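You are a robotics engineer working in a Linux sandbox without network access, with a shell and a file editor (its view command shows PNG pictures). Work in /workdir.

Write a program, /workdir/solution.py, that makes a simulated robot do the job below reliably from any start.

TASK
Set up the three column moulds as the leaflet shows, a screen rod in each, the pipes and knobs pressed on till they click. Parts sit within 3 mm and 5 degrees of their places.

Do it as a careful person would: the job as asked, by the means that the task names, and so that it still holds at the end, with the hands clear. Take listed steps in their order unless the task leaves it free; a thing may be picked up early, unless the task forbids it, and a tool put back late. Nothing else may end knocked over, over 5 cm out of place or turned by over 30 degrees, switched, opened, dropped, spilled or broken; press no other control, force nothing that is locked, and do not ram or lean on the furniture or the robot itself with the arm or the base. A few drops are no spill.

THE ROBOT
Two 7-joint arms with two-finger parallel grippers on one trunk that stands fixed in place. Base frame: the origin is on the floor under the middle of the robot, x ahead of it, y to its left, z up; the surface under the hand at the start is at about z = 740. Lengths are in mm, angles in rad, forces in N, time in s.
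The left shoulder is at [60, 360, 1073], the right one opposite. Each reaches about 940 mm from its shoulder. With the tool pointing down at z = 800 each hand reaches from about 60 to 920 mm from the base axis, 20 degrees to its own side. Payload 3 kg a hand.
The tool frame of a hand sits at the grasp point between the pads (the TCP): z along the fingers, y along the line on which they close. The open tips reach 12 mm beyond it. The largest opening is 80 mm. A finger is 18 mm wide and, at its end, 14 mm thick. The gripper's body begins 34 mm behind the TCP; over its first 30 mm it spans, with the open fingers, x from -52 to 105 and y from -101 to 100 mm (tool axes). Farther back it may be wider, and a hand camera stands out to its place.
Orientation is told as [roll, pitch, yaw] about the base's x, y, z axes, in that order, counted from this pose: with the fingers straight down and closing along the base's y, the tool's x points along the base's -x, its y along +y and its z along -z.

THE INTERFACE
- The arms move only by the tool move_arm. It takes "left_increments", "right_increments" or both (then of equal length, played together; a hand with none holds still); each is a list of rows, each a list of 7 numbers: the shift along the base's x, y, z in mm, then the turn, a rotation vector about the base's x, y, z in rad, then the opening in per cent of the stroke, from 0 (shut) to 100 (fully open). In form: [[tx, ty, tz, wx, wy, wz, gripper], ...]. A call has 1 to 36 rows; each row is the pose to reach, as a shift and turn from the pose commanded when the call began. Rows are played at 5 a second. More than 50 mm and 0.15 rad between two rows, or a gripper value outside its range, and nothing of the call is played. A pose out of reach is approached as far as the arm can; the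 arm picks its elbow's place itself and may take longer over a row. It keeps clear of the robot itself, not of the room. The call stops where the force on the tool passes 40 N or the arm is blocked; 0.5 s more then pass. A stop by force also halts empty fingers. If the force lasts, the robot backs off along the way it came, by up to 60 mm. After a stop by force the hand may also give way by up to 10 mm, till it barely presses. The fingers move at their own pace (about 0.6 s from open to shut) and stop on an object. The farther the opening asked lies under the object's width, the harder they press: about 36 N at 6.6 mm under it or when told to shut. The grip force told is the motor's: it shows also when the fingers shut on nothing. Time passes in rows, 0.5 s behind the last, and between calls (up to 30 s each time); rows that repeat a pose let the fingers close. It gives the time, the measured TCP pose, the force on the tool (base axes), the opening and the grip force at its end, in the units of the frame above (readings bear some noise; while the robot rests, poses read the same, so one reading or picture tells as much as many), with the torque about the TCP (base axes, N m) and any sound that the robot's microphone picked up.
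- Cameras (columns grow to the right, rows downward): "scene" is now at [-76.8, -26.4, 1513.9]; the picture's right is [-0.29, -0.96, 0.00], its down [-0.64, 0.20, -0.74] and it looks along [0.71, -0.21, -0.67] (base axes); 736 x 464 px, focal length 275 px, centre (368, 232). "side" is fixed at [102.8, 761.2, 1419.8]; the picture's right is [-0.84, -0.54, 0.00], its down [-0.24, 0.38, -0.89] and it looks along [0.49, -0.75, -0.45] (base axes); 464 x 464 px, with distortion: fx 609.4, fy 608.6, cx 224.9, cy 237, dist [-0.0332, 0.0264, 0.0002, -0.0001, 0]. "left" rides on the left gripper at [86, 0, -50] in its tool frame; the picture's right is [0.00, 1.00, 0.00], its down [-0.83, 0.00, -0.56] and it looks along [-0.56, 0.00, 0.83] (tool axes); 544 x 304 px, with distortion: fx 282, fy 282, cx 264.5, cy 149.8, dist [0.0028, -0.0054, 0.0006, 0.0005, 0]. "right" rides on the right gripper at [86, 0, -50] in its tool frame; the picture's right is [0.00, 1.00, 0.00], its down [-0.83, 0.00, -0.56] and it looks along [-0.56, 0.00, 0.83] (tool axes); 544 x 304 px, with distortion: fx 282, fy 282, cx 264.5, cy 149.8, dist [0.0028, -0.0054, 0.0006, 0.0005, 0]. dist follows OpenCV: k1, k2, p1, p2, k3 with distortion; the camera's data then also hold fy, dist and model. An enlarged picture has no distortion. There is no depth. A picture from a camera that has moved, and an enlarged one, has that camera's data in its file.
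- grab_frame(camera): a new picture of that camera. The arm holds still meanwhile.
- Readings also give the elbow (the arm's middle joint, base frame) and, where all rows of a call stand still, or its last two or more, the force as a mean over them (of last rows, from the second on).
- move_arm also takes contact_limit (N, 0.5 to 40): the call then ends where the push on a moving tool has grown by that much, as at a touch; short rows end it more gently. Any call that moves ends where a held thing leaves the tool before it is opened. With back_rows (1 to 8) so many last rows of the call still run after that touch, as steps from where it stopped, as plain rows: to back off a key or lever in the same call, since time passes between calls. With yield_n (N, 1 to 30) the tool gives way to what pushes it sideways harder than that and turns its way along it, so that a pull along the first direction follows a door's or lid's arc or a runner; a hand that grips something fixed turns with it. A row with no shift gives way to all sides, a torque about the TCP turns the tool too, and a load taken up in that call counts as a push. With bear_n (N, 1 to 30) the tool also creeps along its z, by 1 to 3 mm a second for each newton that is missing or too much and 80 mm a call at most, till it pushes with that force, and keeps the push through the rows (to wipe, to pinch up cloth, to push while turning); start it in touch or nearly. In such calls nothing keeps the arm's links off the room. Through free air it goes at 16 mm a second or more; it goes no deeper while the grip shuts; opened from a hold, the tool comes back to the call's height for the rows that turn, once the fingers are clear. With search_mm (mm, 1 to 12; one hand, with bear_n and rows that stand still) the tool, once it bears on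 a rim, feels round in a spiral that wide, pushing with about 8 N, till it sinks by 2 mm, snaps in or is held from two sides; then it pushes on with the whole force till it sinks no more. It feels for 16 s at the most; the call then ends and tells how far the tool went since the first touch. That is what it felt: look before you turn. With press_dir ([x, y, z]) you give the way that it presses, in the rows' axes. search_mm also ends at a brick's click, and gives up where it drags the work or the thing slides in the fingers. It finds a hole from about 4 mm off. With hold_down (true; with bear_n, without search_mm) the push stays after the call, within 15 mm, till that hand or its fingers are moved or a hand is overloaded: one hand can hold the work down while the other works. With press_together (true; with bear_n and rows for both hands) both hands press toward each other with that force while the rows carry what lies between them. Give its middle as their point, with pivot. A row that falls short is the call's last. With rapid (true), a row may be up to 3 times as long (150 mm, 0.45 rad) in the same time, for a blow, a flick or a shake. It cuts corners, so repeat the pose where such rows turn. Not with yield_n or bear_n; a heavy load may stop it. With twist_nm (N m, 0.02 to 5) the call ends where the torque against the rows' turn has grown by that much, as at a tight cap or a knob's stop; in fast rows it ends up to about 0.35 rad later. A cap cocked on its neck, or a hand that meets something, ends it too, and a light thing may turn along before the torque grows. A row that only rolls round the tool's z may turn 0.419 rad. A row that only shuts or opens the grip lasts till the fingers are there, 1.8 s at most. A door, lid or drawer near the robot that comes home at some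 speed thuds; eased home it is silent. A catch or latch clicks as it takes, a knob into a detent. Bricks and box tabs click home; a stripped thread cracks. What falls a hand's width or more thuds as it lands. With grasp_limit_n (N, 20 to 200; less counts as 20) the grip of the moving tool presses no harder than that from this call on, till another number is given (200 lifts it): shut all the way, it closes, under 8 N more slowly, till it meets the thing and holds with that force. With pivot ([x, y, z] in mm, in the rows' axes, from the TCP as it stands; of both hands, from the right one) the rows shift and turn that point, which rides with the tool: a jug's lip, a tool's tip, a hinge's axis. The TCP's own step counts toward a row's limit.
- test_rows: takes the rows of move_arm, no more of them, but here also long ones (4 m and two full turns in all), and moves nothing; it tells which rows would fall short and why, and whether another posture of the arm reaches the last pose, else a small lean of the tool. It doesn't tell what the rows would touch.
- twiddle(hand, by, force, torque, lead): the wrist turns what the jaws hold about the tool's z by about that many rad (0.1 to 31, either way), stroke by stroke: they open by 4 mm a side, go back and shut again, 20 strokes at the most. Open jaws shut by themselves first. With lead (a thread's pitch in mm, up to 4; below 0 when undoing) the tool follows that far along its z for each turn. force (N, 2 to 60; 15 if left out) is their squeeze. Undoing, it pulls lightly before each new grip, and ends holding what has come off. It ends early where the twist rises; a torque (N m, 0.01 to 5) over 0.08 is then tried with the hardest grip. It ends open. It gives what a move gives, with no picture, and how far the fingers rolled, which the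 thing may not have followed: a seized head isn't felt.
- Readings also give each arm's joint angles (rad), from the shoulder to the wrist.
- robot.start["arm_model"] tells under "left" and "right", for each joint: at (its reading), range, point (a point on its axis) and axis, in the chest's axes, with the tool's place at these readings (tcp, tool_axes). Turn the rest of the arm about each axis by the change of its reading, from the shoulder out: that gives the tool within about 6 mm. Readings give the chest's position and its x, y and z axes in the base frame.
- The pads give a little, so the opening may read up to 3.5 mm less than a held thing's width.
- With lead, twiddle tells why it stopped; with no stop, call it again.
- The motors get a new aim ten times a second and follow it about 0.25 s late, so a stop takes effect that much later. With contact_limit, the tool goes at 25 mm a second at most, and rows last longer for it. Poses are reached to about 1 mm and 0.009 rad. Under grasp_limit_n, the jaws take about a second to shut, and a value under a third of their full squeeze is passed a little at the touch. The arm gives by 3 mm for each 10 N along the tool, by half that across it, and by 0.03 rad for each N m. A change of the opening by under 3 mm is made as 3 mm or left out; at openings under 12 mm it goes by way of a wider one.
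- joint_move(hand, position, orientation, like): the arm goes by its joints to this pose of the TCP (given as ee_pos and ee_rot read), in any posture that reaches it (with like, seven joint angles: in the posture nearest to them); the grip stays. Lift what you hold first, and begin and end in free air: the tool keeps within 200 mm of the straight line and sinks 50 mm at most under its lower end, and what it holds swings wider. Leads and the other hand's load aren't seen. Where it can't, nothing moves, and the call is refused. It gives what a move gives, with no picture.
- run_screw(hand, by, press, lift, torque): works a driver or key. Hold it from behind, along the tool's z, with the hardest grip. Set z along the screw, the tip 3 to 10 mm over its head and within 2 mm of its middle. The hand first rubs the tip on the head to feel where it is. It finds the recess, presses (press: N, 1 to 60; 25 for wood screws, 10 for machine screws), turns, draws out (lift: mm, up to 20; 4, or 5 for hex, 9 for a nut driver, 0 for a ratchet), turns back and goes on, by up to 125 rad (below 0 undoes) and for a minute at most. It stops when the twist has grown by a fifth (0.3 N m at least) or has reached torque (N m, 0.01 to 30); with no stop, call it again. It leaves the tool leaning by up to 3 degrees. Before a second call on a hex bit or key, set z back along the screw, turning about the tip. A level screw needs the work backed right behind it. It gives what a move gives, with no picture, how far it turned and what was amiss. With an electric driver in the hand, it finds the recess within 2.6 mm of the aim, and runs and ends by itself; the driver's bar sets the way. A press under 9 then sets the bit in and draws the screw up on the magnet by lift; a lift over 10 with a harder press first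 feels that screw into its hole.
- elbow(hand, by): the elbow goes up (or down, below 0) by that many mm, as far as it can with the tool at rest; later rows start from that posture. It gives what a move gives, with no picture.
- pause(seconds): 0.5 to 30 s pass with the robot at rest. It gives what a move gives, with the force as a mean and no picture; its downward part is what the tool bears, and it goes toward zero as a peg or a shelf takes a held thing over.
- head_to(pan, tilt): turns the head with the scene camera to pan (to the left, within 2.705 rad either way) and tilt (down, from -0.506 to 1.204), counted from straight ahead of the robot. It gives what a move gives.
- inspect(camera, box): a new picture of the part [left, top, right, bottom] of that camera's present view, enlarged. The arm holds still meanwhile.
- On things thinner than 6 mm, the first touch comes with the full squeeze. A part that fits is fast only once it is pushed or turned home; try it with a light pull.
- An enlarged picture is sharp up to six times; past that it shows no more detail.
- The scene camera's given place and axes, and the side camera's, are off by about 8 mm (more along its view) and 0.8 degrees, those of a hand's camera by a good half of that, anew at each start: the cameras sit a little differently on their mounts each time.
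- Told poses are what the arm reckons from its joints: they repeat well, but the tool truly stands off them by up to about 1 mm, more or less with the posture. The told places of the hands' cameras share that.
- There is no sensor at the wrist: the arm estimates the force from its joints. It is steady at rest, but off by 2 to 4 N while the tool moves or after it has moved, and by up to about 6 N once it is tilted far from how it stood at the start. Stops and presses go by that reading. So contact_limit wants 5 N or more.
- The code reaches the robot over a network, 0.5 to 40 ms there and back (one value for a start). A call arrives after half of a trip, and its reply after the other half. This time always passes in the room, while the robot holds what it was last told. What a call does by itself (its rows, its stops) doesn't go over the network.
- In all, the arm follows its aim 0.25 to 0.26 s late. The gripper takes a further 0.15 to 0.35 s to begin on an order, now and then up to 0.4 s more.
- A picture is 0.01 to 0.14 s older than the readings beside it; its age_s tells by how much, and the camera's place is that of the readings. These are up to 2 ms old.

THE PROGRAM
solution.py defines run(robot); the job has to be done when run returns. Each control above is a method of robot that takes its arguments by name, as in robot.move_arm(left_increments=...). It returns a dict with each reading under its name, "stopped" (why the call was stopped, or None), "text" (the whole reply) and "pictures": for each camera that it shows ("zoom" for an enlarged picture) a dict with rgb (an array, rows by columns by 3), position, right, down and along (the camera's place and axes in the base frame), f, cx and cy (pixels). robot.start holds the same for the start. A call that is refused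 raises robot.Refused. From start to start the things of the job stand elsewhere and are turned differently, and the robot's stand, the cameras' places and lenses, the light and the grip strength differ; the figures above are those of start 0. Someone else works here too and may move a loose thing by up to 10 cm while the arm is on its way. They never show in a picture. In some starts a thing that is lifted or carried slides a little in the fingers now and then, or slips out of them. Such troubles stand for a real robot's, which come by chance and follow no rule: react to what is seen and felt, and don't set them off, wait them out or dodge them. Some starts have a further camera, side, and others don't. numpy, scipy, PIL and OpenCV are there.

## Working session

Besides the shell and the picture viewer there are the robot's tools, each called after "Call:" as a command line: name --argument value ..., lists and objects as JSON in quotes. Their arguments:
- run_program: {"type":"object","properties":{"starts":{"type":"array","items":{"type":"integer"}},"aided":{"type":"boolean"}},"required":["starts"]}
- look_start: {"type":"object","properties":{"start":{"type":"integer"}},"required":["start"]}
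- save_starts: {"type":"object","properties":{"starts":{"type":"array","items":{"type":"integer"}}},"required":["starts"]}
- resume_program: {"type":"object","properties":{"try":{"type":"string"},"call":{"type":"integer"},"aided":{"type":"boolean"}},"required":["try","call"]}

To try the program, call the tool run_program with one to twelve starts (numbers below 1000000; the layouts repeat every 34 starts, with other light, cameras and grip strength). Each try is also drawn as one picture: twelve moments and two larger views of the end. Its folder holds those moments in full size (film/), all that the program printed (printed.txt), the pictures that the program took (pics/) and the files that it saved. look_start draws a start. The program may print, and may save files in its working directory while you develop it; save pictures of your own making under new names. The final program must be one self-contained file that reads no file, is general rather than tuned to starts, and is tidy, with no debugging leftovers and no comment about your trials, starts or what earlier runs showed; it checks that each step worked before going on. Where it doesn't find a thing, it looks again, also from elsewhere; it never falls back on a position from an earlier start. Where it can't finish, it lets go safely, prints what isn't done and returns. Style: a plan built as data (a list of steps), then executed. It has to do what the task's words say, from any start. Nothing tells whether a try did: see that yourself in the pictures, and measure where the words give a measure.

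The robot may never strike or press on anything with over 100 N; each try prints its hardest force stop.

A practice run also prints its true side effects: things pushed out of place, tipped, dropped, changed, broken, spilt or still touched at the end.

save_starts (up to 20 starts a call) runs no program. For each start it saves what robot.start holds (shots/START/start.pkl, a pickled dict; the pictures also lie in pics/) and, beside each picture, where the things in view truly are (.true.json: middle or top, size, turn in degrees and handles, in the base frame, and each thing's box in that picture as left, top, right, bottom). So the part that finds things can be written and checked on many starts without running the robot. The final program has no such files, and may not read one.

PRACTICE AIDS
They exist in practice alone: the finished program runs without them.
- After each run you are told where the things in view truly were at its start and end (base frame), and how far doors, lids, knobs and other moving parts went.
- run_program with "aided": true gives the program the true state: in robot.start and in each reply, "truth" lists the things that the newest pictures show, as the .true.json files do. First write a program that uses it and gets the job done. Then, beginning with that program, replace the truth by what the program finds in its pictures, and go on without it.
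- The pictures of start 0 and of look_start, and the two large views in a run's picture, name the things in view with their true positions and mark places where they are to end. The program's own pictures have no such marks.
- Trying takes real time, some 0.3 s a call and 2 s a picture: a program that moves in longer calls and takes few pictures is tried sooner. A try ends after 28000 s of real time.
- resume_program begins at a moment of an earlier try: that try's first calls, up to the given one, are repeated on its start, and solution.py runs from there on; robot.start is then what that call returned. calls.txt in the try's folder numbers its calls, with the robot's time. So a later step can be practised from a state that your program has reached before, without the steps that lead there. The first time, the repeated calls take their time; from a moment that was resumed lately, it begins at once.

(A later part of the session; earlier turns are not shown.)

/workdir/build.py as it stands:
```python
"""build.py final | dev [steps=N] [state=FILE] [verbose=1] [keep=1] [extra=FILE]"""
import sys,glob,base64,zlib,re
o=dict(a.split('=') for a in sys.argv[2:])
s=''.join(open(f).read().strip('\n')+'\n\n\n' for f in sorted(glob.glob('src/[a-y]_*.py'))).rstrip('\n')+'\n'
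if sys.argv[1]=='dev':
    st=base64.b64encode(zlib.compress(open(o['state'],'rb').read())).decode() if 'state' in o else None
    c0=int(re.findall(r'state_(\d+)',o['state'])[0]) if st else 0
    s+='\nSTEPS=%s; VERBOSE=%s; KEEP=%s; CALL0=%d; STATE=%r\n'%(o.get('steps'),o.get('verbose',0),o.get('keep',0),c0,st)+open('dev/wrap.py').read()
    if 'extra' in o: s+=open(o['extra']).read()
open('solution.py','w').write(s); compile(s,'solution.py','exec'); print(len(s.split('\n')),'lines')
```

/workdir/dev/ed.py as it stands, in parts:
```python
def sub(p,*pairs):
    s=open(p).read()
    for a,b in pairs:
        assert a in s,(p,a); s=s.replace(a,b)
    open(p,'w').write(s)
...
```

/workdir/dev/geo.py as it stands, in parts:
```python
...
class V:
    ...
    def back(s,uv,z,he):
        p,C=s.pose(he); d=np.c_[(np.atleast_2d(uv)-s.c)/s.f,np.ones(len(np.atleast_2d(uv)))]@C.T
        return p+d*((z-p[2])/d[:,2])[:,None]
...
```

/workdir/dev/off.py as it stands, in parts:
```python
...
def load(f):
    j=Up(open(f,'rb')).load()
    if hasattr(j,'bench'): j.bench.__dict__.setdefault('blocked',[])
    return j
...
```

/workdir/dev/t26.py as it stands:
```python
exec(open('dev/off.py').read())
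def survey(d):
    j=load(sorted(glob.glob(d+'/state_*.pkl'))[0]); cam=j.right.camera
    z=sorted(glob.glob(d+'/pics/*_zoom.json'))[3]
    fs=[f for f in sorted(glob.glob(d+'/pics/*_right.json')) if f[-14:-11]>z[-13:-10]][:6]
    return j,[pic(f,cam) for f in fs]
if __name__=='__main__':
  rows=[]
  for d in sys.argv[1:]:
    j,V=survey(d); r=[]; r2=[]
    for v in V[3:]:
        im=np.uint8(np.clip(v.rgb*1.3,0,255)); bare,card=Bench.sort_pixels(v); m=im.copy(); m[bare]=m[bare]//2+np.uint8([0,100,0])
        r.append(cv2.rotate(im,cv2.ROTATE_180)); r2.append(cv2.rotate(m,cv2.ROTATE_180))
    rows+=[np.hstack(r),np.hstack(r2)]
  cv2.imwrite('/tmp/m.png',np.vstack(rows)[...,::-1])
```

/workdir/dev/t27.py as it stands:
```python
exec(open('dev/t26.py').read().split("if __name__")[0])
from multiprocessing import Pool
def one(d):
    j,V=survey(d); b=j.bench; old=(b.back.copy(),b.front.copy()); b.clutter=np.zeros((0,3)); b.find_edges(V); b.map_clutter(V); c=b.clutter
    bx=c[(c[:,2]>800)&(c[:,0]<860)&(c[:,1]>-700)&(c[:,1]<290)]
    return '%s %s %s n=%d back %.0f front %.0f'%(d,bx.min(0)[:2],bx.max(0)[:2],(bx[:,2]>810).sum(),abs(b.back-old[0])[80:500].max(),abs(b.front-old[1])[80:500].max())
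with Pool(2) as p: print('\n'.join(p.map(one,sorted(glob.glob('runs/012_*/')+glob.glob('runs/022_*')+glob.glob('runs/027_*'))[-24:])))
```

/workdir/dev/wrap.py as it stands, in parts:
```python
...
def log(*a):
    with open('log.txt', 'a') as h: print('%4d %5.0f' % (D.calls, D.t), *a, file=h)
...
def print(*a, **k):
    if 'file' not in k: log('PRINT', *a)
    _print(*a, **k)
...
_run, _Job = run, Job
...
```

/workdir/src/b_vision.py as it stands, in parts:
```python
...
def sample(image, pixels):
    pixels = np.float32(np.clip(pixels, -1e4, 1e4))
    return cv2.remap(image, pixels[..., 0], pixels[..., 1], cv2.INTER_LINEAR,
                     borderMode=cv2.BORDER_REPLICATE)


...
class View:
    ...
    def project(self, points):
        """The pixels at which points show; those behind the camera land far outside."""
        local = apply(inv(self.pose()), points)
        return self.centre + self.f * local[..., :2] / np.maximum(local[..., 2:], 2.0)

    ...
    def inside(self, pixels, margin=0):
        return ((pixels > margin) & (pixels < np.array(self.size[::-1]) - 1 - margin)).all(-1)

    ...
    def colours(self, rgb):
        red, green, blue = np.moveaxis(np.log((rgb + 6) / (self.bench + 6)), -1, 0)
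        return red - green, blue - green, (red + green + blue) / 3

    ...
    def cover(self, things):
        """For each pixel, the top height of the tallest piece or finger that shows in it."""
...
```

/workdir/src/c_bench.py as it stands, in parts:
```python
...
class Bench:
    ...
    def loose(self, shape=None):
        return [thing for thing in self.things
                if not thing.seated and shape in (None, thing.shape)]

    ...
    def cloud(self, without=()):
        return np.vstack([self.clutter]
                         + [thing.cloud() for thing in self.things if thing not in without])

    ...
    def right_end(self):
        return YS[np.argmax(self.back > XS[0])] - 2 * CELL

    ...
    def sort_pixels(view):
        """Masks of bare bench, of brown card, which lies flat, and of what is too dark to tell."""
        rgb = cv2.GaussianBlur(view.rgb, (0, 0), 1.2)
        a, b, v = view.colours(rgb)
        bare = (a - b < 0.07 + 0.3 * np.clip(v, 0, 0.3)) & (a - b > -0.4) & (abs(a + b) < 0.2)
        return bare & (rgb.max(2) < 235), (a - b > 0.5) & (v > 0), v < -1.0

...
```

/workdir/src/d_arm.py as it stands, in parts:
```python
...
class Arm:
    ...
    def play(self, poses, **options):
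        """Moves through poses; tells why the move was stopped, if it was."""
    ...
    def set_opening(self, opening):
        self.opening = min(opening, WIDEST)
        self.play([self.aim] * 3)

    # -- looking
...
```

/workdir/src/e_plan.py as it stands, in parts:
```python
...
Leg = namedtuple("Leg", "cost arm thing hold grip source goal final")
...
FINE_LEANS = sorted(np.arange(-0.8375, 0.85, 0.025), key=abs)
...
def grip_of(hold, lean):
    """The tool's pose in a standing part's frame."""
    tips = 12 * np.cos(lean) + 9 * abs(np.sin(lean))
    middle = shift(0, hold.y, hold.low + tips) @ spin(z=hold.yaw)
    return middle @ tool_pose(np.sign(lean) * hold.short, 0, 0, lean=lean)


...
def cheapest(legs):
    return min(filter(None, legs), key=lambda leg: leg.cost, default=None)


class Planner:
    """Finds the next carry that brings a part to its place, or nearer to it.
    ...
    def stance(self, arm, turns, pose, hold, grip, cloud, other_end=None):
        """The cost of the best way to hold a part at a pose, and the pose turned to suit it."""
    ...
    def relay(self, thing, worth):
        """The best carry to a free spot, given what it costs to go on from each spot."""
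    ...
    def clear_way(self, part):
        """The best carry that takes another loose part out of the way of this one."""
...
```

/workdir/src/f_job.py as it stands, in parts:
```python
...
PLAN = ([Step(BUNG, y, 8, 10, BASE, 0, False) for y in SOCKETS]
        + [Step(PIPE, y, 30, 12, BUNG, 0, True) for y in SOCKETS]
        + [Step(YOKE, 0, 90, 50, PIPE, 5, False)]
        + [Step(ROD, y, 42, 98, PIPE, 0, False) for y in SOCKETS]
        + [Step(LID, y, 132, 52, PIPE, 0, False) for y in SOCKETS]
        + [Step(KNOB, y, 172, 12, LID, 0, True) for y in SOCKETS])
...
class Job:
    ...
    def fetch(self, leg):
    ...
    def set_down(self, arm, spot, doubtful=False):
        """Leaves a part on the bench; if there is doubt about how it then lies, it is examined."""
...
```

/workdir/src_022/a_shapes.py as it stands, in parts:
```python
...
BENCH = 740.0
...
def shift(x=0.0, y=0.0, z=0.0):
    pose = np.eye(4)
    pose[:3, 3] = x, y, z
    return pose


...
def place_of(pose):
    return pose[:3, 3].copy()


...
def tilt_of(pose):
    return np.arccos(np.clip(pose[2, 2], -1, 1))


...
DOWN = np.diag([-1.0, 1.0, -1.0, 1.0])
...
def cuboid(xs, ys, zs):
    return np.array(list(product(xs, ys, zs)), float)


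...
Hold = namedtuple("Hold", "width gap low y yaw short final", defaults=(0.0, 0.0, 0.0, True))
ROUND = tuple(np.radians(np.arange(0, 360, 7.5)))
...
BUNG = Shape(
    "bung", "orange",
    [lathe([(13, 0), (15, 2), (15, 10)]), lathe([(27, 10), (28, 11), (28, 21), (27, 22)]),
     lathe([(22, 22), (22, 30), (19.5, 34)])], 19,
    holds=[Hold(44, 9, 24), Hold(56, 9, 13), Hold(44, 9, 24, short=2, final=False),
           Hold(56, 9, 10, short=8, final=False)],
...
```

View /tmp/m.png

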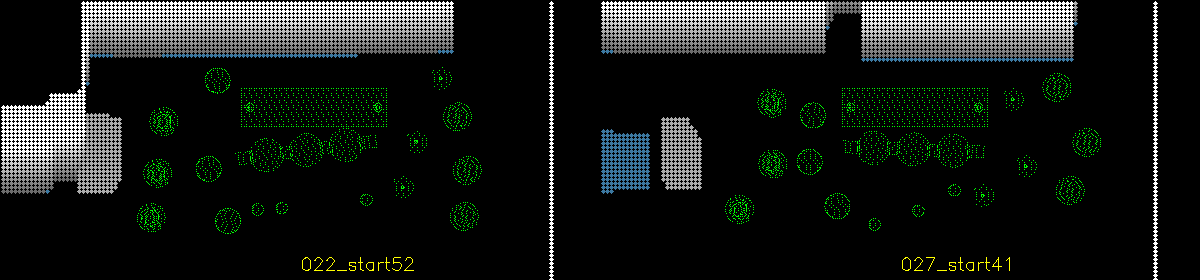

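```bash
cd /workdir && sed -i 's/bare,card=Bench.sort_pixels(v)/bare,card,dark=Bench.sort_pixels(v)/' dev/t26.py && python dev/t26.py runs/022_start52; cat > /tmp/t.py <<'EOF'
exec(open('dev/t26.py').read().split("if __name__")[0])
for d in sorted(glob.glob('runs/022_*')+glob.glob('runs/027_*')):
    j=load(sorted(glob.glob(d+'/state_*.pkl'))[0]); b=j.bench
    print(d[5:],'wall',j.right.wall,'back',b.back[70::35].astype(int),'front',b.front[70::70].astype(int))
EOF
python /tmp/t.py
```

```text
022_start34 wall -790.0 back [1038 1038  882  882  886  898  898  902 1032  932  932  930  932  932  932  942] front [550 550 550 550 550 550 550 552]
022_start35 wall -790.0 back [1038 1038  896  896  902  910  918  924 1038  932  930  930  930  930  930  940] front [550 550 550 548 548 548 548 550]
022_start36 wall -790.0 back [1038  974  880  878  878  870  870  870 1038  928  928  928  928  928  928  940] front [550 550 550 548 550 548 548 550]
022_start38 wall -790.0 back [1038 1038 1038  902  898  894  890  886  886  928  928  928  928  928  928  940] front [548 548 548 548 548 548 548 548]
022_start42 wall -792.0 back [1038 1038  928  918  910  902  894  888  934  932  932  930  930  930  932  946] front [644 554 552 552 552 550 550 552]
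022_start44 wall -790.0 back [1038  970  910  906  904  902  898  898 1038  932  930  930  930  930  930  940] front [550 550 550 550 550 548 548 550]
022_start48 wall -790.0 back [1038 1038 1038  912  910  908  906  904  904  932  932  932  932  930  930  940] front [550 550 550 550 550 550 550 550]
022_start49 wall -792.0 back [1038 1038  924  916  910  902  896  890  930  932  932  930  930  930  930  944] front [548 548 548 548 548 548 548 548]
022_start50 wall -790.0 back [1038 1038  902  902  902  902  906  906 1038  932  930  930  930  930  930  940] front [550 550 550 548 548 548 548 550]
022_start51 wall -790.0 back [1038  932  930  926  922  920  918 1038 1038  932  930  930  930  928  928  940] front [550 550 550 548 550 548 548 548]
022_start52 wall -788.0 back [1038 1038 1038  932  930  928  926  926  926  928  926  924  928  674  652  652] front [548 548 548 548 548 548 548 550]
022_start53 wall -794.0 back [1038 1000  910  912  918  924  930  934 1038  934  932  932  932  932  932  944] front [552 550 550 550 550 550 550 552]
027_start37 wall -792.0 back [1038 1038  976  890  886  884  880  870  870  930  930  928  928  928  928  940] front [550 550 550 548 548 548 550 550]
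027_start40 wall -790.0 back [1038 1038  930  920  912  904  894  892  964  930  930  930  930  928  928  936] front [550 548 550 548 548 548 548 550]
027_start41 wall -790.0 back [1038 1038  918  918  918  920  920  920 1010  930  930  930  930  930  930  936] front [548 548 548 548 548 548 548 550]
027_start43 wall -790.0 back [1038 1038  892  892  896  904  912  920  932  932  930  930  930  930  930  942] front [550 550 550 550 548 548 550 550]
027_start45 wall -790.0 back [1038 1038  892  892  896  900  904  906 1038  930  930  930  930  930  930  942] front [550 548 548 548 548 548 548 548]
027_start46 wall -790.0 back [1038 1038  896  894  892  890  888  888 1038  930  928  928  928  928  928  938] front [548 548 548 548 548 548 548 550]
027_start47 wall -792.0 back [1038 1038  908  902  896  892  886  884  950  932  932  930  930  930  930  940] front [550 550 550 548 548 548 548 550]
027_start68 wall -790.0 back [1038 1038  880  880  886  892  896  902 1038  930  930  930  930  930  930  942] front [550 548 548 548 550 548 550 550]
027_start69 wall -792.0 back [1038 1038  898  898  902  910  918  924 1038  934  932  930  930  932  932  942] front [550 550 550 548 548 548 548 548]
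027_start70 wall -792.0 back [1038  992  880  878  878  868  868  868 1038  930  930  928  930  928  928  944] front [548 548 548 548 548 548 548 550]
027_start73 wall -792.0 back [1038 1038  908  906  906  902  900  900 1038  932  932  932  932  932  932  950] front [550 550 550 550 550 550 550 552]
027_start82 wall -790.0 back [1038 1038 1038  910  908  906  904  902  902  930  930  928  928  928  928  936] front [550 550 550 548 548 548 548 550]
```

View /tmp/m.png

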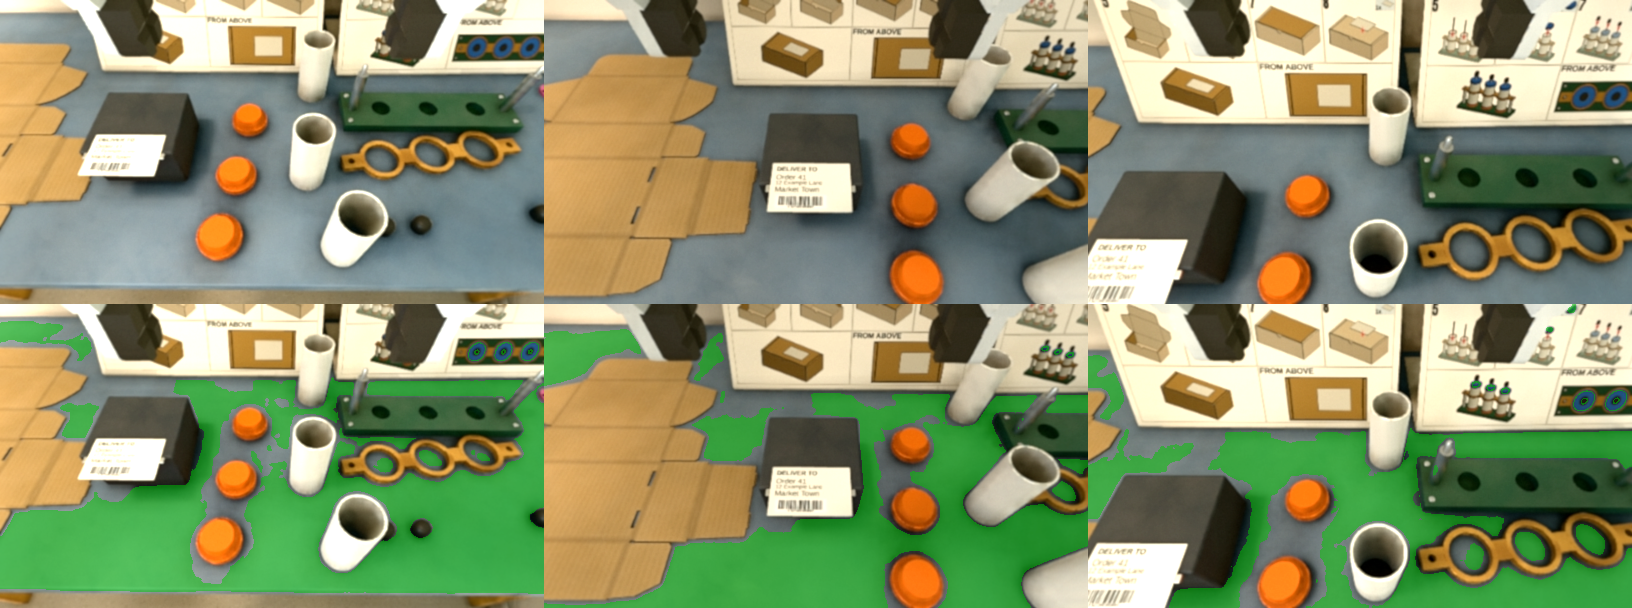

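```bash
cd /workdir && cat > /tmp/t.py <<'EOF'
exec(open('dev/t26.py').read().split("if __name__")[0])
R={'bench':cuboid(np.arange(870,922,3),np.arange(40,215,3),[740]),'top':cuboid(np.arange(730,790,3),np.arange(88,185,3),[813]),
   'sheet':cuboid(np.arange(938,960,3),np.arange(-100,200,3),[740]),'floor':cuboid(np.arange(520,542,3),np.arange(-600,200,3),[740]),'wall':cuboid(np.arange(600,900,3),np.arange(-850,-800,3),[740])}
for d in sorted(glob.glob('runs/022_*')+glob.glob('runs/027_*')):
    j,V=survey(d); out=d[5:]
    for k,P in R.items():
        vs=[]
        for v in V:
            px=v.project(P); ok=v.inside(px,2)&(sample(v.cover(j.bench.things),px[None])[0]==0)
            a,b,vv=v.colours(sample(cv2.GaussianBlur(v.rgb,(0,0),1.2),px[None])[0]); vs+=list(((a-b)-0.3*np.clip(vv,0,.3))[ok])
        out+=' |%s %5.2f %5.2f %5.2f'%(k,*np.percentile(vs or [0],[2,50,95]))
    print(out)
EOF
python /tmp/t.py
```

```text
022_start34 |bench -0.03  0.00  0.04 |top  0.16  0.19  0.21 |sheet  0.21  0.25  0.68 |floor  0.37  0.45  0.76 |wall  0.19  0.21  0.22
022_start35 |bench -0.04 -0.00  0.04 |top  0.15  0.18  0.20 |sheet  0.20  0.25  0.61 |floor  0.33  0.39  0.50 |wall  0.19  0.21  0.21
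022_start36 |bench -0.06 -0.00  0.04 |top  0.17  0.20  0.22 |sheet  0.18  0.23  0.80 |floor  0.42  0.63  1.10 |wall  0.21  0.22  0.25
022_start38 |bench -0.04  0.01  0.05 |top  0.16  0.19  0.21 |sheet  0.23  0.26  0.71 |floor  0.35  0.47  0.71 |wall  0.21  0.22  0.23
022_start42 |bench -0.08 -0.04  0.01 |top  0.11  0.16  0.18 |sheet  0.23  0.28  0.79 |floor  0.43  0.56  0.64 |wall  0.25  0.28  0.39
022_start44 |bench -0.06 -0.01  0.04 |top  0.16  0.20  0.22 |sheet  0.21  0.26  0.60 |floor  0.38  0.53  0.91 |wall  0.22  0.23  0.25
022_start48 |bench -0.06 -0.01  0.04 |top  0.17  0.20  0.22 |sheet  0.21  0.25  0.58 |floor  0.52  0.62  0.69 |wall  0.21  0.22  0.25
022_start49 |bench -0.05 -0.01  0.04 |top  0.16  0.19  0.21 |sheet  0.18  0.23  0.66 |floor  0.31  0.39  0.63 |wall  0.17  0.19  0.20
022_start50 |bench -0.04  0.00  0.05 |top  0.17  0.20  0.22 |sheet  0.18  0.24  0.70 |floor  0.34  0.39  0.76 |wall  0.17  0.20  0.21
022_start51 |bench -0.08 -0.02  0.04 |top  0.18  0.21  0.24 |sheet  0.20  0.24  0.78 |floor  0.25  0.47  1.06 |wall  0.23  0.23  0.25
022_start52 |bench  0.02  0.07  0.12 |top  0.33  0.37  0.40 |sheet  0.31  0.34  0.72 |floor  0.37  0.57  0.66 |wall  0.18  0.20  0.21
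022_start53 |bench -0.05 -0.01  0.05 |top  0.18  0.21  0.23 |sheet  0.18  0.23  0.56 |floor  0.36  0.41  0.46 |wall  0.18  0.21  0.22
027_start37 |bench -0.02  0.02  0.06 |top  0.20  0.23  0.25 |sheet  0.24  0.28  0.76 |floor  0.38  0.54  0.62 |wall  0.19  0.21  0.22
027_start40 |bench -0.02  0.03  0.09 |top  0.24  0.28  0.30 |sheet  0.23  0.28  0.64 |floor  0.28  0.44  0.63 |wall  0.17  0.20  0.22
027_start41 |bench -0.01  0.04  0.09 |top  0.17  0.23  0.27 |sheet  0.20  0.28  0.68 |floor  0.29  0.39  0.48 |wall  0.18  0.21  0.22
027_start43 |bench -0.02  0.01  0.05 |top  0.20  0.22  0.24 |sheet  0.18  0.22  0.64 |floor  0.33  0.47  0.92 |wall  0.03  0.17  0.18
027_start45 |bench -0.03  0.00  0.04 |top  0.17  0.20  0.22 |sheet  0.19  0.23  0.69 |floor  0.39  0.39  0.39 |wall  0.17  0.19  0.20
027_start46 |bench -0.03  0.01  0.05 |top  0.21  0.24  0.26 |sheet  0.23  0.28  0.89 |floor  0.36  0.54  0.86 |wall  0.22  0.23  0.24
027_start47 |bench -0.08 -0.01  0.05 |top  0.18  0.21  0.23 |sheet  0.21  0.24  0.61 |floor  0.33  0.59  0.82 |wall  0.20  0.21  0.22
027_start68 |bench -0.04 -0.00  0.04 |top  0.17  0.20  0.22 |sheet  0.19  0.24  0.65 |floor  0.34  0.40  0.63 |wall  0.17  0.20  0.20
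027_start69 |bench -0.04  0.00  0.04 |top  0.16  0.20  0.22 |sheet  0.18  0.25  0.62 |floor  0.38  0.51  1.18 |wall  0.17  0.20  0.21
027_start70 |bench -0.05 -0.01  0.04 |top  0.17  0.20  0.22 |sheet  0.08  0.18  0.72 |floor  0.34  0.39  0.57 |wall  0.17  0.19  0.20
027_start73 |bench -0.04 -0.01  0.04 |top  0.15  0.20  0.22 |sheet  0.21  0.29  0.59 |floor  0.38  0.53  0.68 |wall  0.23  0.24  0.25
027_start82 |bench -0.06  0.00  0.05 |top  0.17  0.21  0.23 |sheet  0.22  0.25  0.66 |floor  0.30  0.45  0.74 |wall  0.22  0.23  0.24
```

```bash
cd /workdir && python - <<'EOF'
import sys; sys.path.insert(0,'dev')
from ed import *
sub('src/c_bench.py',('(a - b < 0.07 + 0.3','(a - b < 0.1 + 0.3'))
sub('src/d_arm.py',('''        self.play([self.aim] * 3)
''','''        if self.play([self.aim] * 3):
            self.play([self.aim] * 3)
'''))
sub('dev/t27.py',("back %.0f front %.0f'%(d,","back %.0f front %.0f '%(d,"),("[80:500].max())\n","[80:500].max())+str(b.back[70::35].astype(int))+' %d'%b.right_end()\n"))
EOF
python dev/t27.py
```

```text
runs/022_start34 [656.  80.] [800. 192.] n=273 back 130 front 2 [1038 1038  882  882  890  900  900  904 1038  932  932  932  932  932  932  944] -792
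runs/022_start35 [656.  80.] [800. 192.] n=274 back 36 front 2 [1038 1038  896  896  904  910  918  924 1038  934  932  930  932  932  934  944] -792
runs/022_start36 [656.  72.] [800. 192.] n=276 back 78 front 2 [1038  974  880  880  878  870  870  870 1038  932  930  930  932  930  930  942] -790
runs/022_start38 [656.  72.] [800. 192.] n=283 back 4 front 2 [1038 1038 1038  902  898  894  890  886  886  932  930  928  928  928  928  946] -790
runs/022_start42 [656.  80.] [800. 192.] n=270 back 78 front 48 [1038 1038  928  920  910  902  894  888  936  934  934  932  932  932  932  952] -792
runs/022_start44 [656.  80.] [800. 192.] n=276 back 14 front 2 [1038  970  910  906  904  902  898  898 1038  932  932  930  932  932  930  942] -790
runs/022_start48 [656.  80.] [800. 192.] n=274 back 22 front 2 [1038 1038 1038  912  910  910  908  904  904  932  932  932  932  932  932  948] -790
runs/022_start49 [664.  80.] [800. 192.] n=260 back 44 front 0 [1038 1038  926  916  910  902  896  890  934  932  932  930  930  930  932  952] -792
runs/022_start50 [656.  80.] [800. 192.] n=271 back 130 front 2 [1038 1038  904  904  904  904  906  906 1038  932  932  930  932  932  932  944] -790
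runs/022_start51 [656.  80.] [800. 192.] n=271 back 8 front 2 [1038  932  930  930  922  920  920 1038 1038  934  932  930  930  930  930  942] -790
runs/022_start52 [656.  80.] [800. 200.] n=293 back 4 front 0 [1038 1038 1038  934  930  930  928  926  926  930  928  928  928  916  916  932] -788
runs/022_start53 [664.  80.] [800. 192.] n=264 back 10 front 2 [1038 1006  910  912  918  924  930  936 1038  934  934  932  934  934  934  948] -794
runs/027_start37 [656.  72.] [800. 192.] n=286 back 10 front 2 [1038 1038  976  892  888  884  882  870  870  930  930  930  930  928  928  944] -792
runs/027_start40 [656.  80.] [800. 192.] n=276 back 80 front 2 [1038 1038  930  920  912  904  896  892  964  932  932  932  932  932  932  940] -792
runs/027_start41 [664.  80.] [800. 192.] n=261 back 28 front 0 [1038 1038  918  918  918  920  920  922 1010  932  932  930  930  930  930  940] -790
runs/027_start43 [664.  72.] [800. 192.] n=258 back 50 front 2 [1038 1038  892  892  896  904  914  920  974  932  932  932  932  930  930  944] -790
runs/027_start45 [656.  80.] [800. 192.] n=273 back 6 front 2 [1038 1038  892  894  898  900  904  906 1038  932  930  930  930  930  930  942] -790
runs/027_start46 [656.  80.] [800. 192.] n=277 back 44 front 2 [1038 1038  896  894  892  890  888  888 1038  930  930  928  930  928  928  944] -792
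runs/027_start47 [656.  72.] [800. 192.] n=283 back 16 front 2 [1038 1038  908  902  896  892  886  884  962  932  932  932  932  932  932  946] -792
runs/027_start68 [656.  80.] [800. 192.] n=271 back 108 front 2 [1038 1038  882  882  890  892  898  902 1038  932  930  930  930  932  932  948] -790
runs/027_start69 [656.  80.] [800. 192.] n=272 back 12 front 2 [1038 1038  900  900  906  910  918  926 1038  934  934  932  934  932  932  948] -792
runs/027_start70 [664.  72.] [800. 192.] n=248 back 24 front 2 [1038  992  880  880  878  868  868  868 1038  932  930  930  930  930  930  970] -792
runs/027_start73 [656.  80.] [800. 192.] n=275 back 36 front 0 [1038 1038  910  906  906  904  902  900 1038  934  934  932  934  932  932  950] -792
runs/027_start82 [656.  80.] [800. 192.] n=275 back 8 front 2 [1038 1038 1038  912  908  908  906  902  902  932  932  930  930  928  928  938] -790
```

```bash
cd /workdir && cat > dev/x_corner.py <<'EOF'

_perform = _Job.perform
def scenario(s, step):
    if PLAN.index(step) == 2 and step not in s.placed:
        P = Planner(s.bench, s.arms, tight=True); part = s.bench.loose(BUNG)[0]; cloud = s.bench.cloud([part]); hold = Hold(44, 7, 26.5, final=False); legs = []
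        for xy in ((858, 95), (855, 100), (850, 105)):
            for lean in FINE_LEANS:
                grip = grip_of(hold, lean); put = P.stance(s.left, ROUND, shift(*xy, BENCH), hold, grip, cloud)
                take = put and P.stance(s.right, ROUND, shift(650, 0, BENCH), hold, grip, cloud)
                if put: legs.append(Leg(put[0], s.left, part, hold, grip, None, put[1], False))
            if legs: break
        leg = cheapest(legs); log('== CORNER', place_of(leg.goal), tilt_of(leg.grip @ DOWN))
        def onward(spot):
            t = P.stance(s.left, ROUND, spot, hold, leg.grip, cloud); return t and t[0]
        for _ in range(4):
            take = P.stance(s.left, ROUND, part.pose, hold, leg.grip, s.bench.cloud([part]))
            if take: break
            Q = Planner(s.bench, s.arms); first = Q.relay(part, onward) or Q.clear_way(part); s.fetch(first); s.set_down(first.arm, first.goal)
        s.fetch(leg._replace(source=take[1])); s.set_down(s.left, leg.goal); s.bench.things.remove(part); s.focus = leg.goal; log('== CORNER done')
    _perform(s, step)
_Job.perform = scenario
EOF
python build.py dev extra=dev/x_corner.py steps=3
```

```text
1951 lines
```

Call:
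run_program --starts '[41,36,52]' --aided true

```text
start 41: the program ran to its end; ended at 227 s after 118 calls; force stops 0; side effects: none; picture: runs/029_start41/film.png
truly, at the start (base frame, mm): foot bung middle [620.0, 40.0, 757.0], turned -119.0 degrees; flower screen rod middle [648.0, -446.0, 811.0], turned -67.0 degrees; guide lid middle [659.0, -621.0, 750.0], turned -101.0 degrees; foot bung middle [711.0, -26.0, 757.0], turned -101.0 degrees; flower screen rod middle [707.0, -532.0, 811.0], turned -119.0 degrees; guide lid middle [755.0, -655.0, 750.0], turned -93.0 degrees; foot bung middle [833.0, -24.0, 757.0], turned -72.0 degrees; flower screen rod middle [840.0, -506.0, 811.0], turned -112.0 degrees; guide lid middle [865.0, -595.0, 750.0], turned -89.0 degrees; pipe yoke middle [741.0, -308.0, 745.0], turned -92.0 degrees; mould pipe middle [627.0, -155.0, 795.0], turned 9.0 degrees; pull knob middle [591.0, -231.0, 751.0], turned -32.0 degrees; mould pipe middle [716.0, -100.0, 795.0], turned 0.0 degrees; pull knob middle [618.0, -318.0, 751.0], turned 3.0 degrees; mould pipe middle [809.0, -107.0, 795.0], turned -19.0 degrees; pull knob middle [659.0, -390.0, 751.0], turned 2.0 degrees
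truly, at the end (base frame, mm): foot bung middle [825.0, -230.0, 765.0], turned -110.0 degrees; flower screen rod middle [648.0, -446.0, 811.0], turned -67.0 degrees; guide lid middle [659.0, -621.0, 750.0], turned -101.0 degrees; foot bung middle [825.0, -310.0, 765.0], turned -86.0 degrees; flower screen rod middle [707.0, -532.0, 811.0], turned -119.0 degrees; guide lid middle [755.0, -655.0, 750.0], turned -93.0 degrees; foot bung middle [860.0, 95.0, 757.0], turned -137.0 degrees; flower screen rod middle [840.0, -506.0, 811.0], turned -112.0 degrees; guide lid middle [865.0, -595.0, 750.0], turned -89.0 degrees; pipe yoke middle [741.0, -308.0, 745.0], turned -92.0 degrees; mould pipe middle [627.0, -155.0, 795.0], turned 9.0 degrees; pull knob middle [591.0, -231.0, 751.0], turned -32.0 degrees; mould pipe middle [716.0, -100.0, 795.0], turned 0.0 degrees; pull knob middle [618.0, -318.0, 751.0], turned 3.0 degrees; mould pipe middle [809.0, -107.0, 795.0], turned -19.0 degrees; pull knob middle [659.0, -390.0, 751.0], turned 2.0 degrees
Trying again, as the hand touched something on its way to the bung.
Trying again, as the hand touched something on its way to the bung.
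Giving up, as no bung was found within reach.
Not done: the bung at -80 mm along the base.
Not done: the pipe at +80 mm along the base.
Not done: the pipe at +0 mm along the base.
Not done: the pipe at -80 mm along the base.
Not done: the yoke at +0 mm along the base.
Not done: the rod at +80 mm along the base.
Not done: the rod at +0 mm along the base.
Not done: the rod at -80 mm along the base.
Not done: the lid at +80 mm along the base.
Not done: the lid at +0 mm along the base.
Not done: the lid at -80 mm along the base.
Not done: the knob at +80 mm along the base.
Not done: the knob at +0 mm along the base.
Not done: the knob at -80 mm along the base.
END placed 2 real 406 s cpu 42

start 36: the program ran to its end; ended at 276 s after 161 calls; force stops 0; side effects: none; picture: runs/029_start36/film.png
truly, at the start (base frame, mm): foot bung middle [643.0, -3.0, 757.0], turned -66.0 degrees; flower screen rod middle [650.0, -484.0, 811.0], turned -107.0 degrees; guide lid middle [644.0, -663.0, 750.0], turned -102.0 degrees; foot bung middle [733.0, 26.0, 757.0], turned -101.0 degrees; flower screen rod middle [706.0, -553.0, 811.0], turned -104.0 degrees; guide lid middle [744.0, -631.0, 750.0], turned -82.0 degrees; foot bung middle [839.0, -3.0, 757.0], turned -105.0 degrees; flower screen rod middle [829.0, -488.0, 811.0], turned -106.0 degrees; guide lid middle [823.0, -586.0, 750.0], turned -93.0 degrees; pipe yoke middle [733.0, -341.0, 745.0], turned -88.0 degrees; mould pipe middle [611.0, -170.0, 795.0], turned 4.0 degrees; pull knob middle [702.0, -169.0, 751.0], turned -16.0 degrees; mould pipe middle [754.0, -95.0, 795.0], turned 24.0 degrees; pull knob middle [612.0, -284.0, 751.0], turned -11.0 degrees; mould pipe middle [861.0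, -137.0, 795.0], turned -14.0 degrees; pull knob middle [586.0, -373.0, 751.0], turned 9.0 degrees
truly, at the end (base frame, mm): foot bung middle [825.0, -230.0, 765.0], turned -46.0 degrees; flower screen rod middle [650.0, -484.0, 811.0], turned -107.0 degrees; guide lid middle [644.0, -663.0, 750.0], turned -102.0 degrees; foot bung middle [825.0, -310.0, 765.0], turned -134.0 degrees; flower screen rod middle [706.0, -553.0, 811.0], turned -104.0 degrees; guide lid middle [744.0, -631.0, 750.0], turned -82.0 degrees; foot bung middle [825.0, -389.0, 765.0], turned -114.0 degrees; flower screen rod middle [829.0, -488.0, 811.0], turned -106.0 degrees; guide lid middle [823.0, -586.0, 750.0], turned -93.0 degrees; pipe yoke middle [733.0, -341.0, 745.0], turned -88.0 degrees; mould pipe middle [611.0, -170.0, 795.0], turned 4.0 degrees; pull knob middle [702.0, -169.0, 751.0], turned -16.0 degrees; mould pipe middle [673.0, -89.0, 795.0], turned 39.0 degrees; pull knob middle [612.0, -284.0, 751.0], turned -11.0 degrees; mould pipe middle [861.0, -137.0, 795.0], turned -14.0 degrees; pull knob middle [586.0, -373.0, 751.0], turned 9.0 degrees
Trying again, as the bung touched something above the bench.
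Not done: the pipe at +80 mm along the base.
Not done: the pipe at +0 mm along the base.
Not done: the pipe at -80 mm along the base.
Not done: the yoke at +0 mm along the base.
Not done: the rod at +80 mm along the base.
Not done: the rod at +0 mm along the base.
Not done: the rod at -80 mm along the base.
Not done: the lid at +80 mm along the base.
Not done: the lid at +0 mm along the base.
Not done: the lid at -80 mm along the base.
Not done: the knob at +80 mm along the base.
Not done: the knob at +0 mm along the base.
Not done: the knob at -80 mm along the base.
END placed 3 real 492 s cpu 35

start 52: the program ran to its end; ended at 183 s after 98 calls; force stops 0; side effects: none; picture: runs/029_start52/film.png
truly, at the start (base frame, mm): foot bung middle [605.0, 15.0, 757.0], turned -102.0 degrees; flower screen rod middle [665.0, -487.0, 811.0], turned -116.0 degrees; guide lid middle [607.0, -611.0, 750.0], turned -105.0 degrees; foot bung middle [693.0, 2.0, 757.0], turned -78.0 degrees; flower screen rod middle [756.0, -514.0, 811.0], turned -60.0 degrees; guide lid middle [700.0, -617.0, 750.0], turned -88.0 degrees; foot bung middle [797.0, -10.0, 757.0], turned -57.0 degrees; flower screen rod middle [881.0, -563.0, 811.0], turned -101.0 degrees; guide lid middle [807.0, -597.0, 750.0], turned -104.0 degrees; pipe yoke middle [740.0, -295.0, 745.0], turned -83.0 degrees; mould pipe middle [598.0, -139.0, 795.0], turned 9.0 degrees; pull knob middle [621.0, -199.0, 751.0], turned 11.0 degrees; mould pipe middle [703.0, -100.0, 795.0], turned 28.0 degrees; pull knob middle [624.0, -246.0, 751.0], turned 3.0 degrees; mould pipe middle [879.0, -117.0, 795.0], turned -20.0 degrees; pull knob middle [641.0, -415.0, 751.0], turned 4.0 degrees
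truly, at the end (base frame, mm): foot bung middle [825.0, -230.0, 765.0], turned -57.0 degrees; flower screen rod middle [665.0, -487.0, 811.0], turned -116.0 degrees; guide lid middle [607.0, -611.0, 750.0], turned -105.0 degrees; foot bung middle [826.0, -310.0, 765.0], turned -93.0 degrees; flower screen rod middle [756.0, -514.0, 811.0], turned -60.0 degrees; guide lid middle [700.0, -617.0, 750.0], turned -88.0 degrees; foot bung middle [858.0, 96.0, 757.0], turned -103.0 degrees; flower screen rod middle [881.0, -563.0, 811.0], turned -101.0 degrees; guide lid middle [807.0, -597.0, 750.0], turned -104.0 degrees; pipe yoke middle [740.0, -295.0, 745.0], turned -83.0 degrees; mould pipe middle [598.0, -139.0, 795.0], turned 9.0 degrees; pull knob middle [621.0, -199.0, 751.0], turned 11.0 degrees; mould pipe middle [703.0, -100.0, 795.0], turned 28.0 degrees; pull knob middle [624.0, -246.0, 751.0], turned 3.0 degrees; mould pipe middle [879.0, -117.0, 795.0], turned -20.0 degrees; pull knob middle [641.0, -415.0, 751.0], turned 4.0 degrees
Trying again, as the hand touched something on its way to the bung.
Giving up, as no bung was found within reach.
Not done: the bung at -80 mm along the base.
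Not done: the pipe at +80 mm along the base.
Not done: the pipe at +0 mm along the base.
Not done: the pipe at -80 mm along the base.
Not done: the yoke at +0 mm along the base.
Not done: the rod at +80 mm along the base.
Not done: the rod at +0 mm along the base.
Not done: the rod at -80 mm along the base.
Not done: the lid at +80 mm along the base.
Not done: the lid at +0 mm along the base.
Not done: the lid at -80 mm along the base.
Not done: the knob at +80 mm along the base.
Not done: the knob at +0 mm along the base.
Not done: the knob at -80 mm along the base.
END placed 2 real 328 s cpu 35
```

```bash
cd /workdir; for s in 41 36 52; do echo == $s; sed -n '/== CORNER/,$p' runs/029_start$s/log.txt | grep -v "Not done\|sight\|suspects" | cut -c1-150 | head -32; done
```

```text
== 41
  57    92 == CORNER [858.  95. 740.] 0.23750000000000077
  57    92 fetch left bung [833.25 -23.82] lean 0.60 hold 44 0.0 [624.   8.] cost 141
  62   102 left cam [-3.33  1.87  1.41] [ 1.  4. -1.]
  69   112    lower True F [-1.5  1.5 -1.1] tcp [831.5 -24.2 778.6] w 62.0
  70   114    held [-0.45 -0.13 -0.17] [ 1. -2. -8.] w 42.5 grip 31.3
  72   120    inhand [ 0.4  -0.31  0.24] [ 0. -1.  2.] 0.55 1.00 true[626.0, 8.0, 792.0] tilt 1 d=[-1.6  -0.29 -0.46]
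  74   122    lower True F [-0.8 -1.8 -1.7] tcp [623.7   8.1 779.2] w 42.5
  74   122    let go F [-0.8 -1.8 -1.7] tcp [623.7   8.1 779.2] w 42.5
  76   126 fetch left bung [624.   8.] lean 0.24 hold 44 0.0 [858.  95.] cost 76
  82   134    lower True F [-0.3 -2.3 -0.4] tcp [625.3   8.3 779.7] w 58.5
  83   136    held [-0.06  0.2  -0.61] [5. 1. 2.] w 42.2 grip 30.7
  85   143    inhand [-0.34  0.1  -0.1 ] [ 2.  6. -2.] 0.63 1.00 true[859.0, 95.0, 789.0] tilt 0 d=[-1.47  0.1   0.4 ]
  88   147    lower False F [-2.6 -1.6 -0.5] tcp [857.7  95.3 784. ] w 42.2
  88   147    let go F [-2.6 -1.6 -0.5] tcp [857.7  95.3 784. ] w 42.2
  90   151 == CORNER done
  90   151 == STEP 2 bung -80.0
  90   151    missing ['bung'] focus [858.  95. 740.]
 100   168    identify bung True [860.45  95.34 757.  ] tilt 0 head 0 rate 0.83 3 true[860.0, 95.0, 757.0] tilt 0 d=[0.45 0.34 0.  ] cpu 2
 100   168    still missing [] adopted 0
 100   168 fetch left bung [860.45  95.34] lean 0.24 hold 44 0.0 [624.   8.] cost 189
 109   195    lower False F [ 0.4 -2.5 -1.7] tcp [857.6  94.8 784. ] w 58.3
 109   195 PRINT Trying again, as the hand touched something on its way to the bung.
 109   195 fetch left bung [857.96  94.99] lean 0.24 hold 44 2 [624.   8.] cost 190
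 116   211    lower False F [-1.4  0.9 -1.7] tcp [855.9  93.5 783.8] w 58.3
 116   211 PRINT Trying again, as the hand touched something on its way to the bung.
 116   211 PRINT Giving up, as no bung was found within reach.
 118   227 PRINT END placed 2 real 406 s cpu 42
== 36
  57    86 == CORNER [858.  95. 740.] 0.23750000000000077
  57    86 fetch right pipe [754.29 -94.51] lean 0.00 hold 50 0.0 [672. -88.] cost 124
  63    95    lower True F [-0.3 -1.3  0.8] tcp [752.6 -94.5 836.3] w 68.5
  64    97    held [-0.46  0.    0.1 ] [-0.  3. -4.] w 49.6 grip 37.0
  66   102    inhand [0.04 0.53 0.55] [ 5. -7.  5.] 0.59 0.99 true[673.0, -88.0, 846.0] tilt 0 d=[-1.34  0.78  0.85]
  68   104    lower True F [-0.2 -1.4  2.9] tcp [672.2 -88.6 836.1] w 49.6
  68   104    let go F [-0.2 -1.4  2.9] tcp [672.2 -88.6 836.1] w 49.6
  70   107 fetch left bung [837.87  -2.91] lean 0.47 hold 44 0.0 [600.   8.] cost 105
  75   117 left cam [-1.24 -1.11  3.08] [-4.  0. -1.]
  81   127    lower True F [-1.2  0.7 -0.1] tcp [839.9  -1.8 779.4] w 62.2
  82   128    held [ 0.09 -0.    0.86] [-1.  0.  3.] w 42.5 grip 36.5
  84   133    inhand [0.26 1.29 0.91] [ 1.  1. -1.] 0.60 1.00 true[599.0, 8.0, 792.0] tilt 0 d=[1.57 1.18 1.01]
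  86   135    lower True F [0.8 0.5 1.9] tcp [599.2   6.8 779.5] w 42.5
  86   135    let go F [0.8 0.5 1.9] tcp [599.2   6.8 779.5] w 42.5
  88   139 fetch left bung [600.   8.] lean 0.24 hold 44 0.0 [858.  95.] cost 76
  94   148    lower True F [-0.9 -0.1 -0.7] tcp [596.9   6.4 780. ] w 58.5
  95   149    held [ 0.46  0.08 -0.28] [2. 3. 1.] w 42.2 grip 37.2
  97   156    inhand [1.18 0.89 0.64] [-1. -6.  1.] 0.62 1.00 true[857.0, 96.0, 789.0] tilt 1 d=[1.71 0.56 1.14]
 100   160    lower False F [ 0.   1.6 -0.7] tcp [856.   93.6 782.8] w 42.2
 100   160    let go F [ 0.   1.6 -0.7] tcp [856.   93.6 782.8] w 42.2
 102   164 == CORNER done
 102   164 == STEP 2 bung -80.0
 102   164    missing ['bung'] focus [858.  95. 740.]
 112   181    identify bung True [855.25  93.83 756.86] tilt 0 head -99 rate 0.78 3 true[856.0, 93.0, 757.0] tilt 0 d=[-0.75  0.83 -0.14] cpu 2
 112   181    still missing [] adopted 0
 112   181 fetch left bung [855.27  93.96] lean 0.21 hold 44 0.0 [600.   8.] cost 180
 121   208    lower True F [0.7 2.5 3.2] tcp [857.5  94.7 782.4] w 58.1
 123   210    held [-0.3   0.03  2.82] [ 2. -0. -4.] w 42.2 grip 36.7
 126   217    inhand [0.87 1.41 0.84] [ -0. -10.   3.] 0.66 1.00 true[600.0, 8.0, 790.0] tilt 1 d=[1.21 1.62 0.8 ]
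 129   220    lower True F [-0.5  1.1  0.4] tcp [598.4   6.  787.7] w 42.2
 129   220 PRINT Trying again, as the bung touched something above the bench.
 131   228    inhand [ 0.33 -0.49  0.2 ] [-16.  -4.   1.] 0.66 1.00 true[601.0, 7.0, 789.0] tilt 1 d=[-1.12  0.46  0.39]
== 52
  58    89 == CORNER [858.  95. 740.] 0.23750000000000077
  58    89 fetch left bung [796.06  -9.05] lean 0.24 hold 44 0.0 [858.  95.] cost 76
  63    97 left cam [-6.44  0.89 -4.35] [1. 8. 2.]
  69   105    lower True F [-1.1 -0.5  1. ] tcp [795.8 -11.6 780.5] w 58.1
  70   107    held [ 0.4   0.08 -0.19] [1. 0. 2.] w 42.2 grip 43.6
  72   113    inhand [0.28 0.03 0.38] [ 0. -2. -0.] 0.63 1.00 true[859.0, 95.0, 789.0] tilt 0 d=[-1.05  0.02  0.68]
  75   116    lower True F [ 0.9 -1.6  6.6] tcp [857.4  95.2 783.4] w 42.2
  75   116    let go F [ 0.9 -1.6  6.6] tcp [857.4  95.2 783.4] w 42.2
  77   120 == CORNER done
  77   120 == STEP 2 bung -80.0
  77   120    missing ['bung'] focus [858.  95. 740.]
  87   138    identify bung True [858.61  97.03 756.22] tilt 1 head -109 rate 0.76 3 true[858.0, 96.0, 757.0] tilt 0 d=[ 0.61  1.03 -0.78] cpu 3
  87   138    still missing [] adopted 0
  87   138 fetch left bung [858.74  97.43] lean 0.21 hold 44 2 [600.   8.] cost 192
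  96   166    lower False F [ 0.6 -0.7  2.7] tcp [854.5  96.  782.6] w 58.1
  96   166 PRINT Trying again, as the hand touched something on its way to the bung.
  96   166 PRINT Giving up, as no bung was found within reach.
  98   183 PRINT END placed 2 real 328 s cpu 35
```

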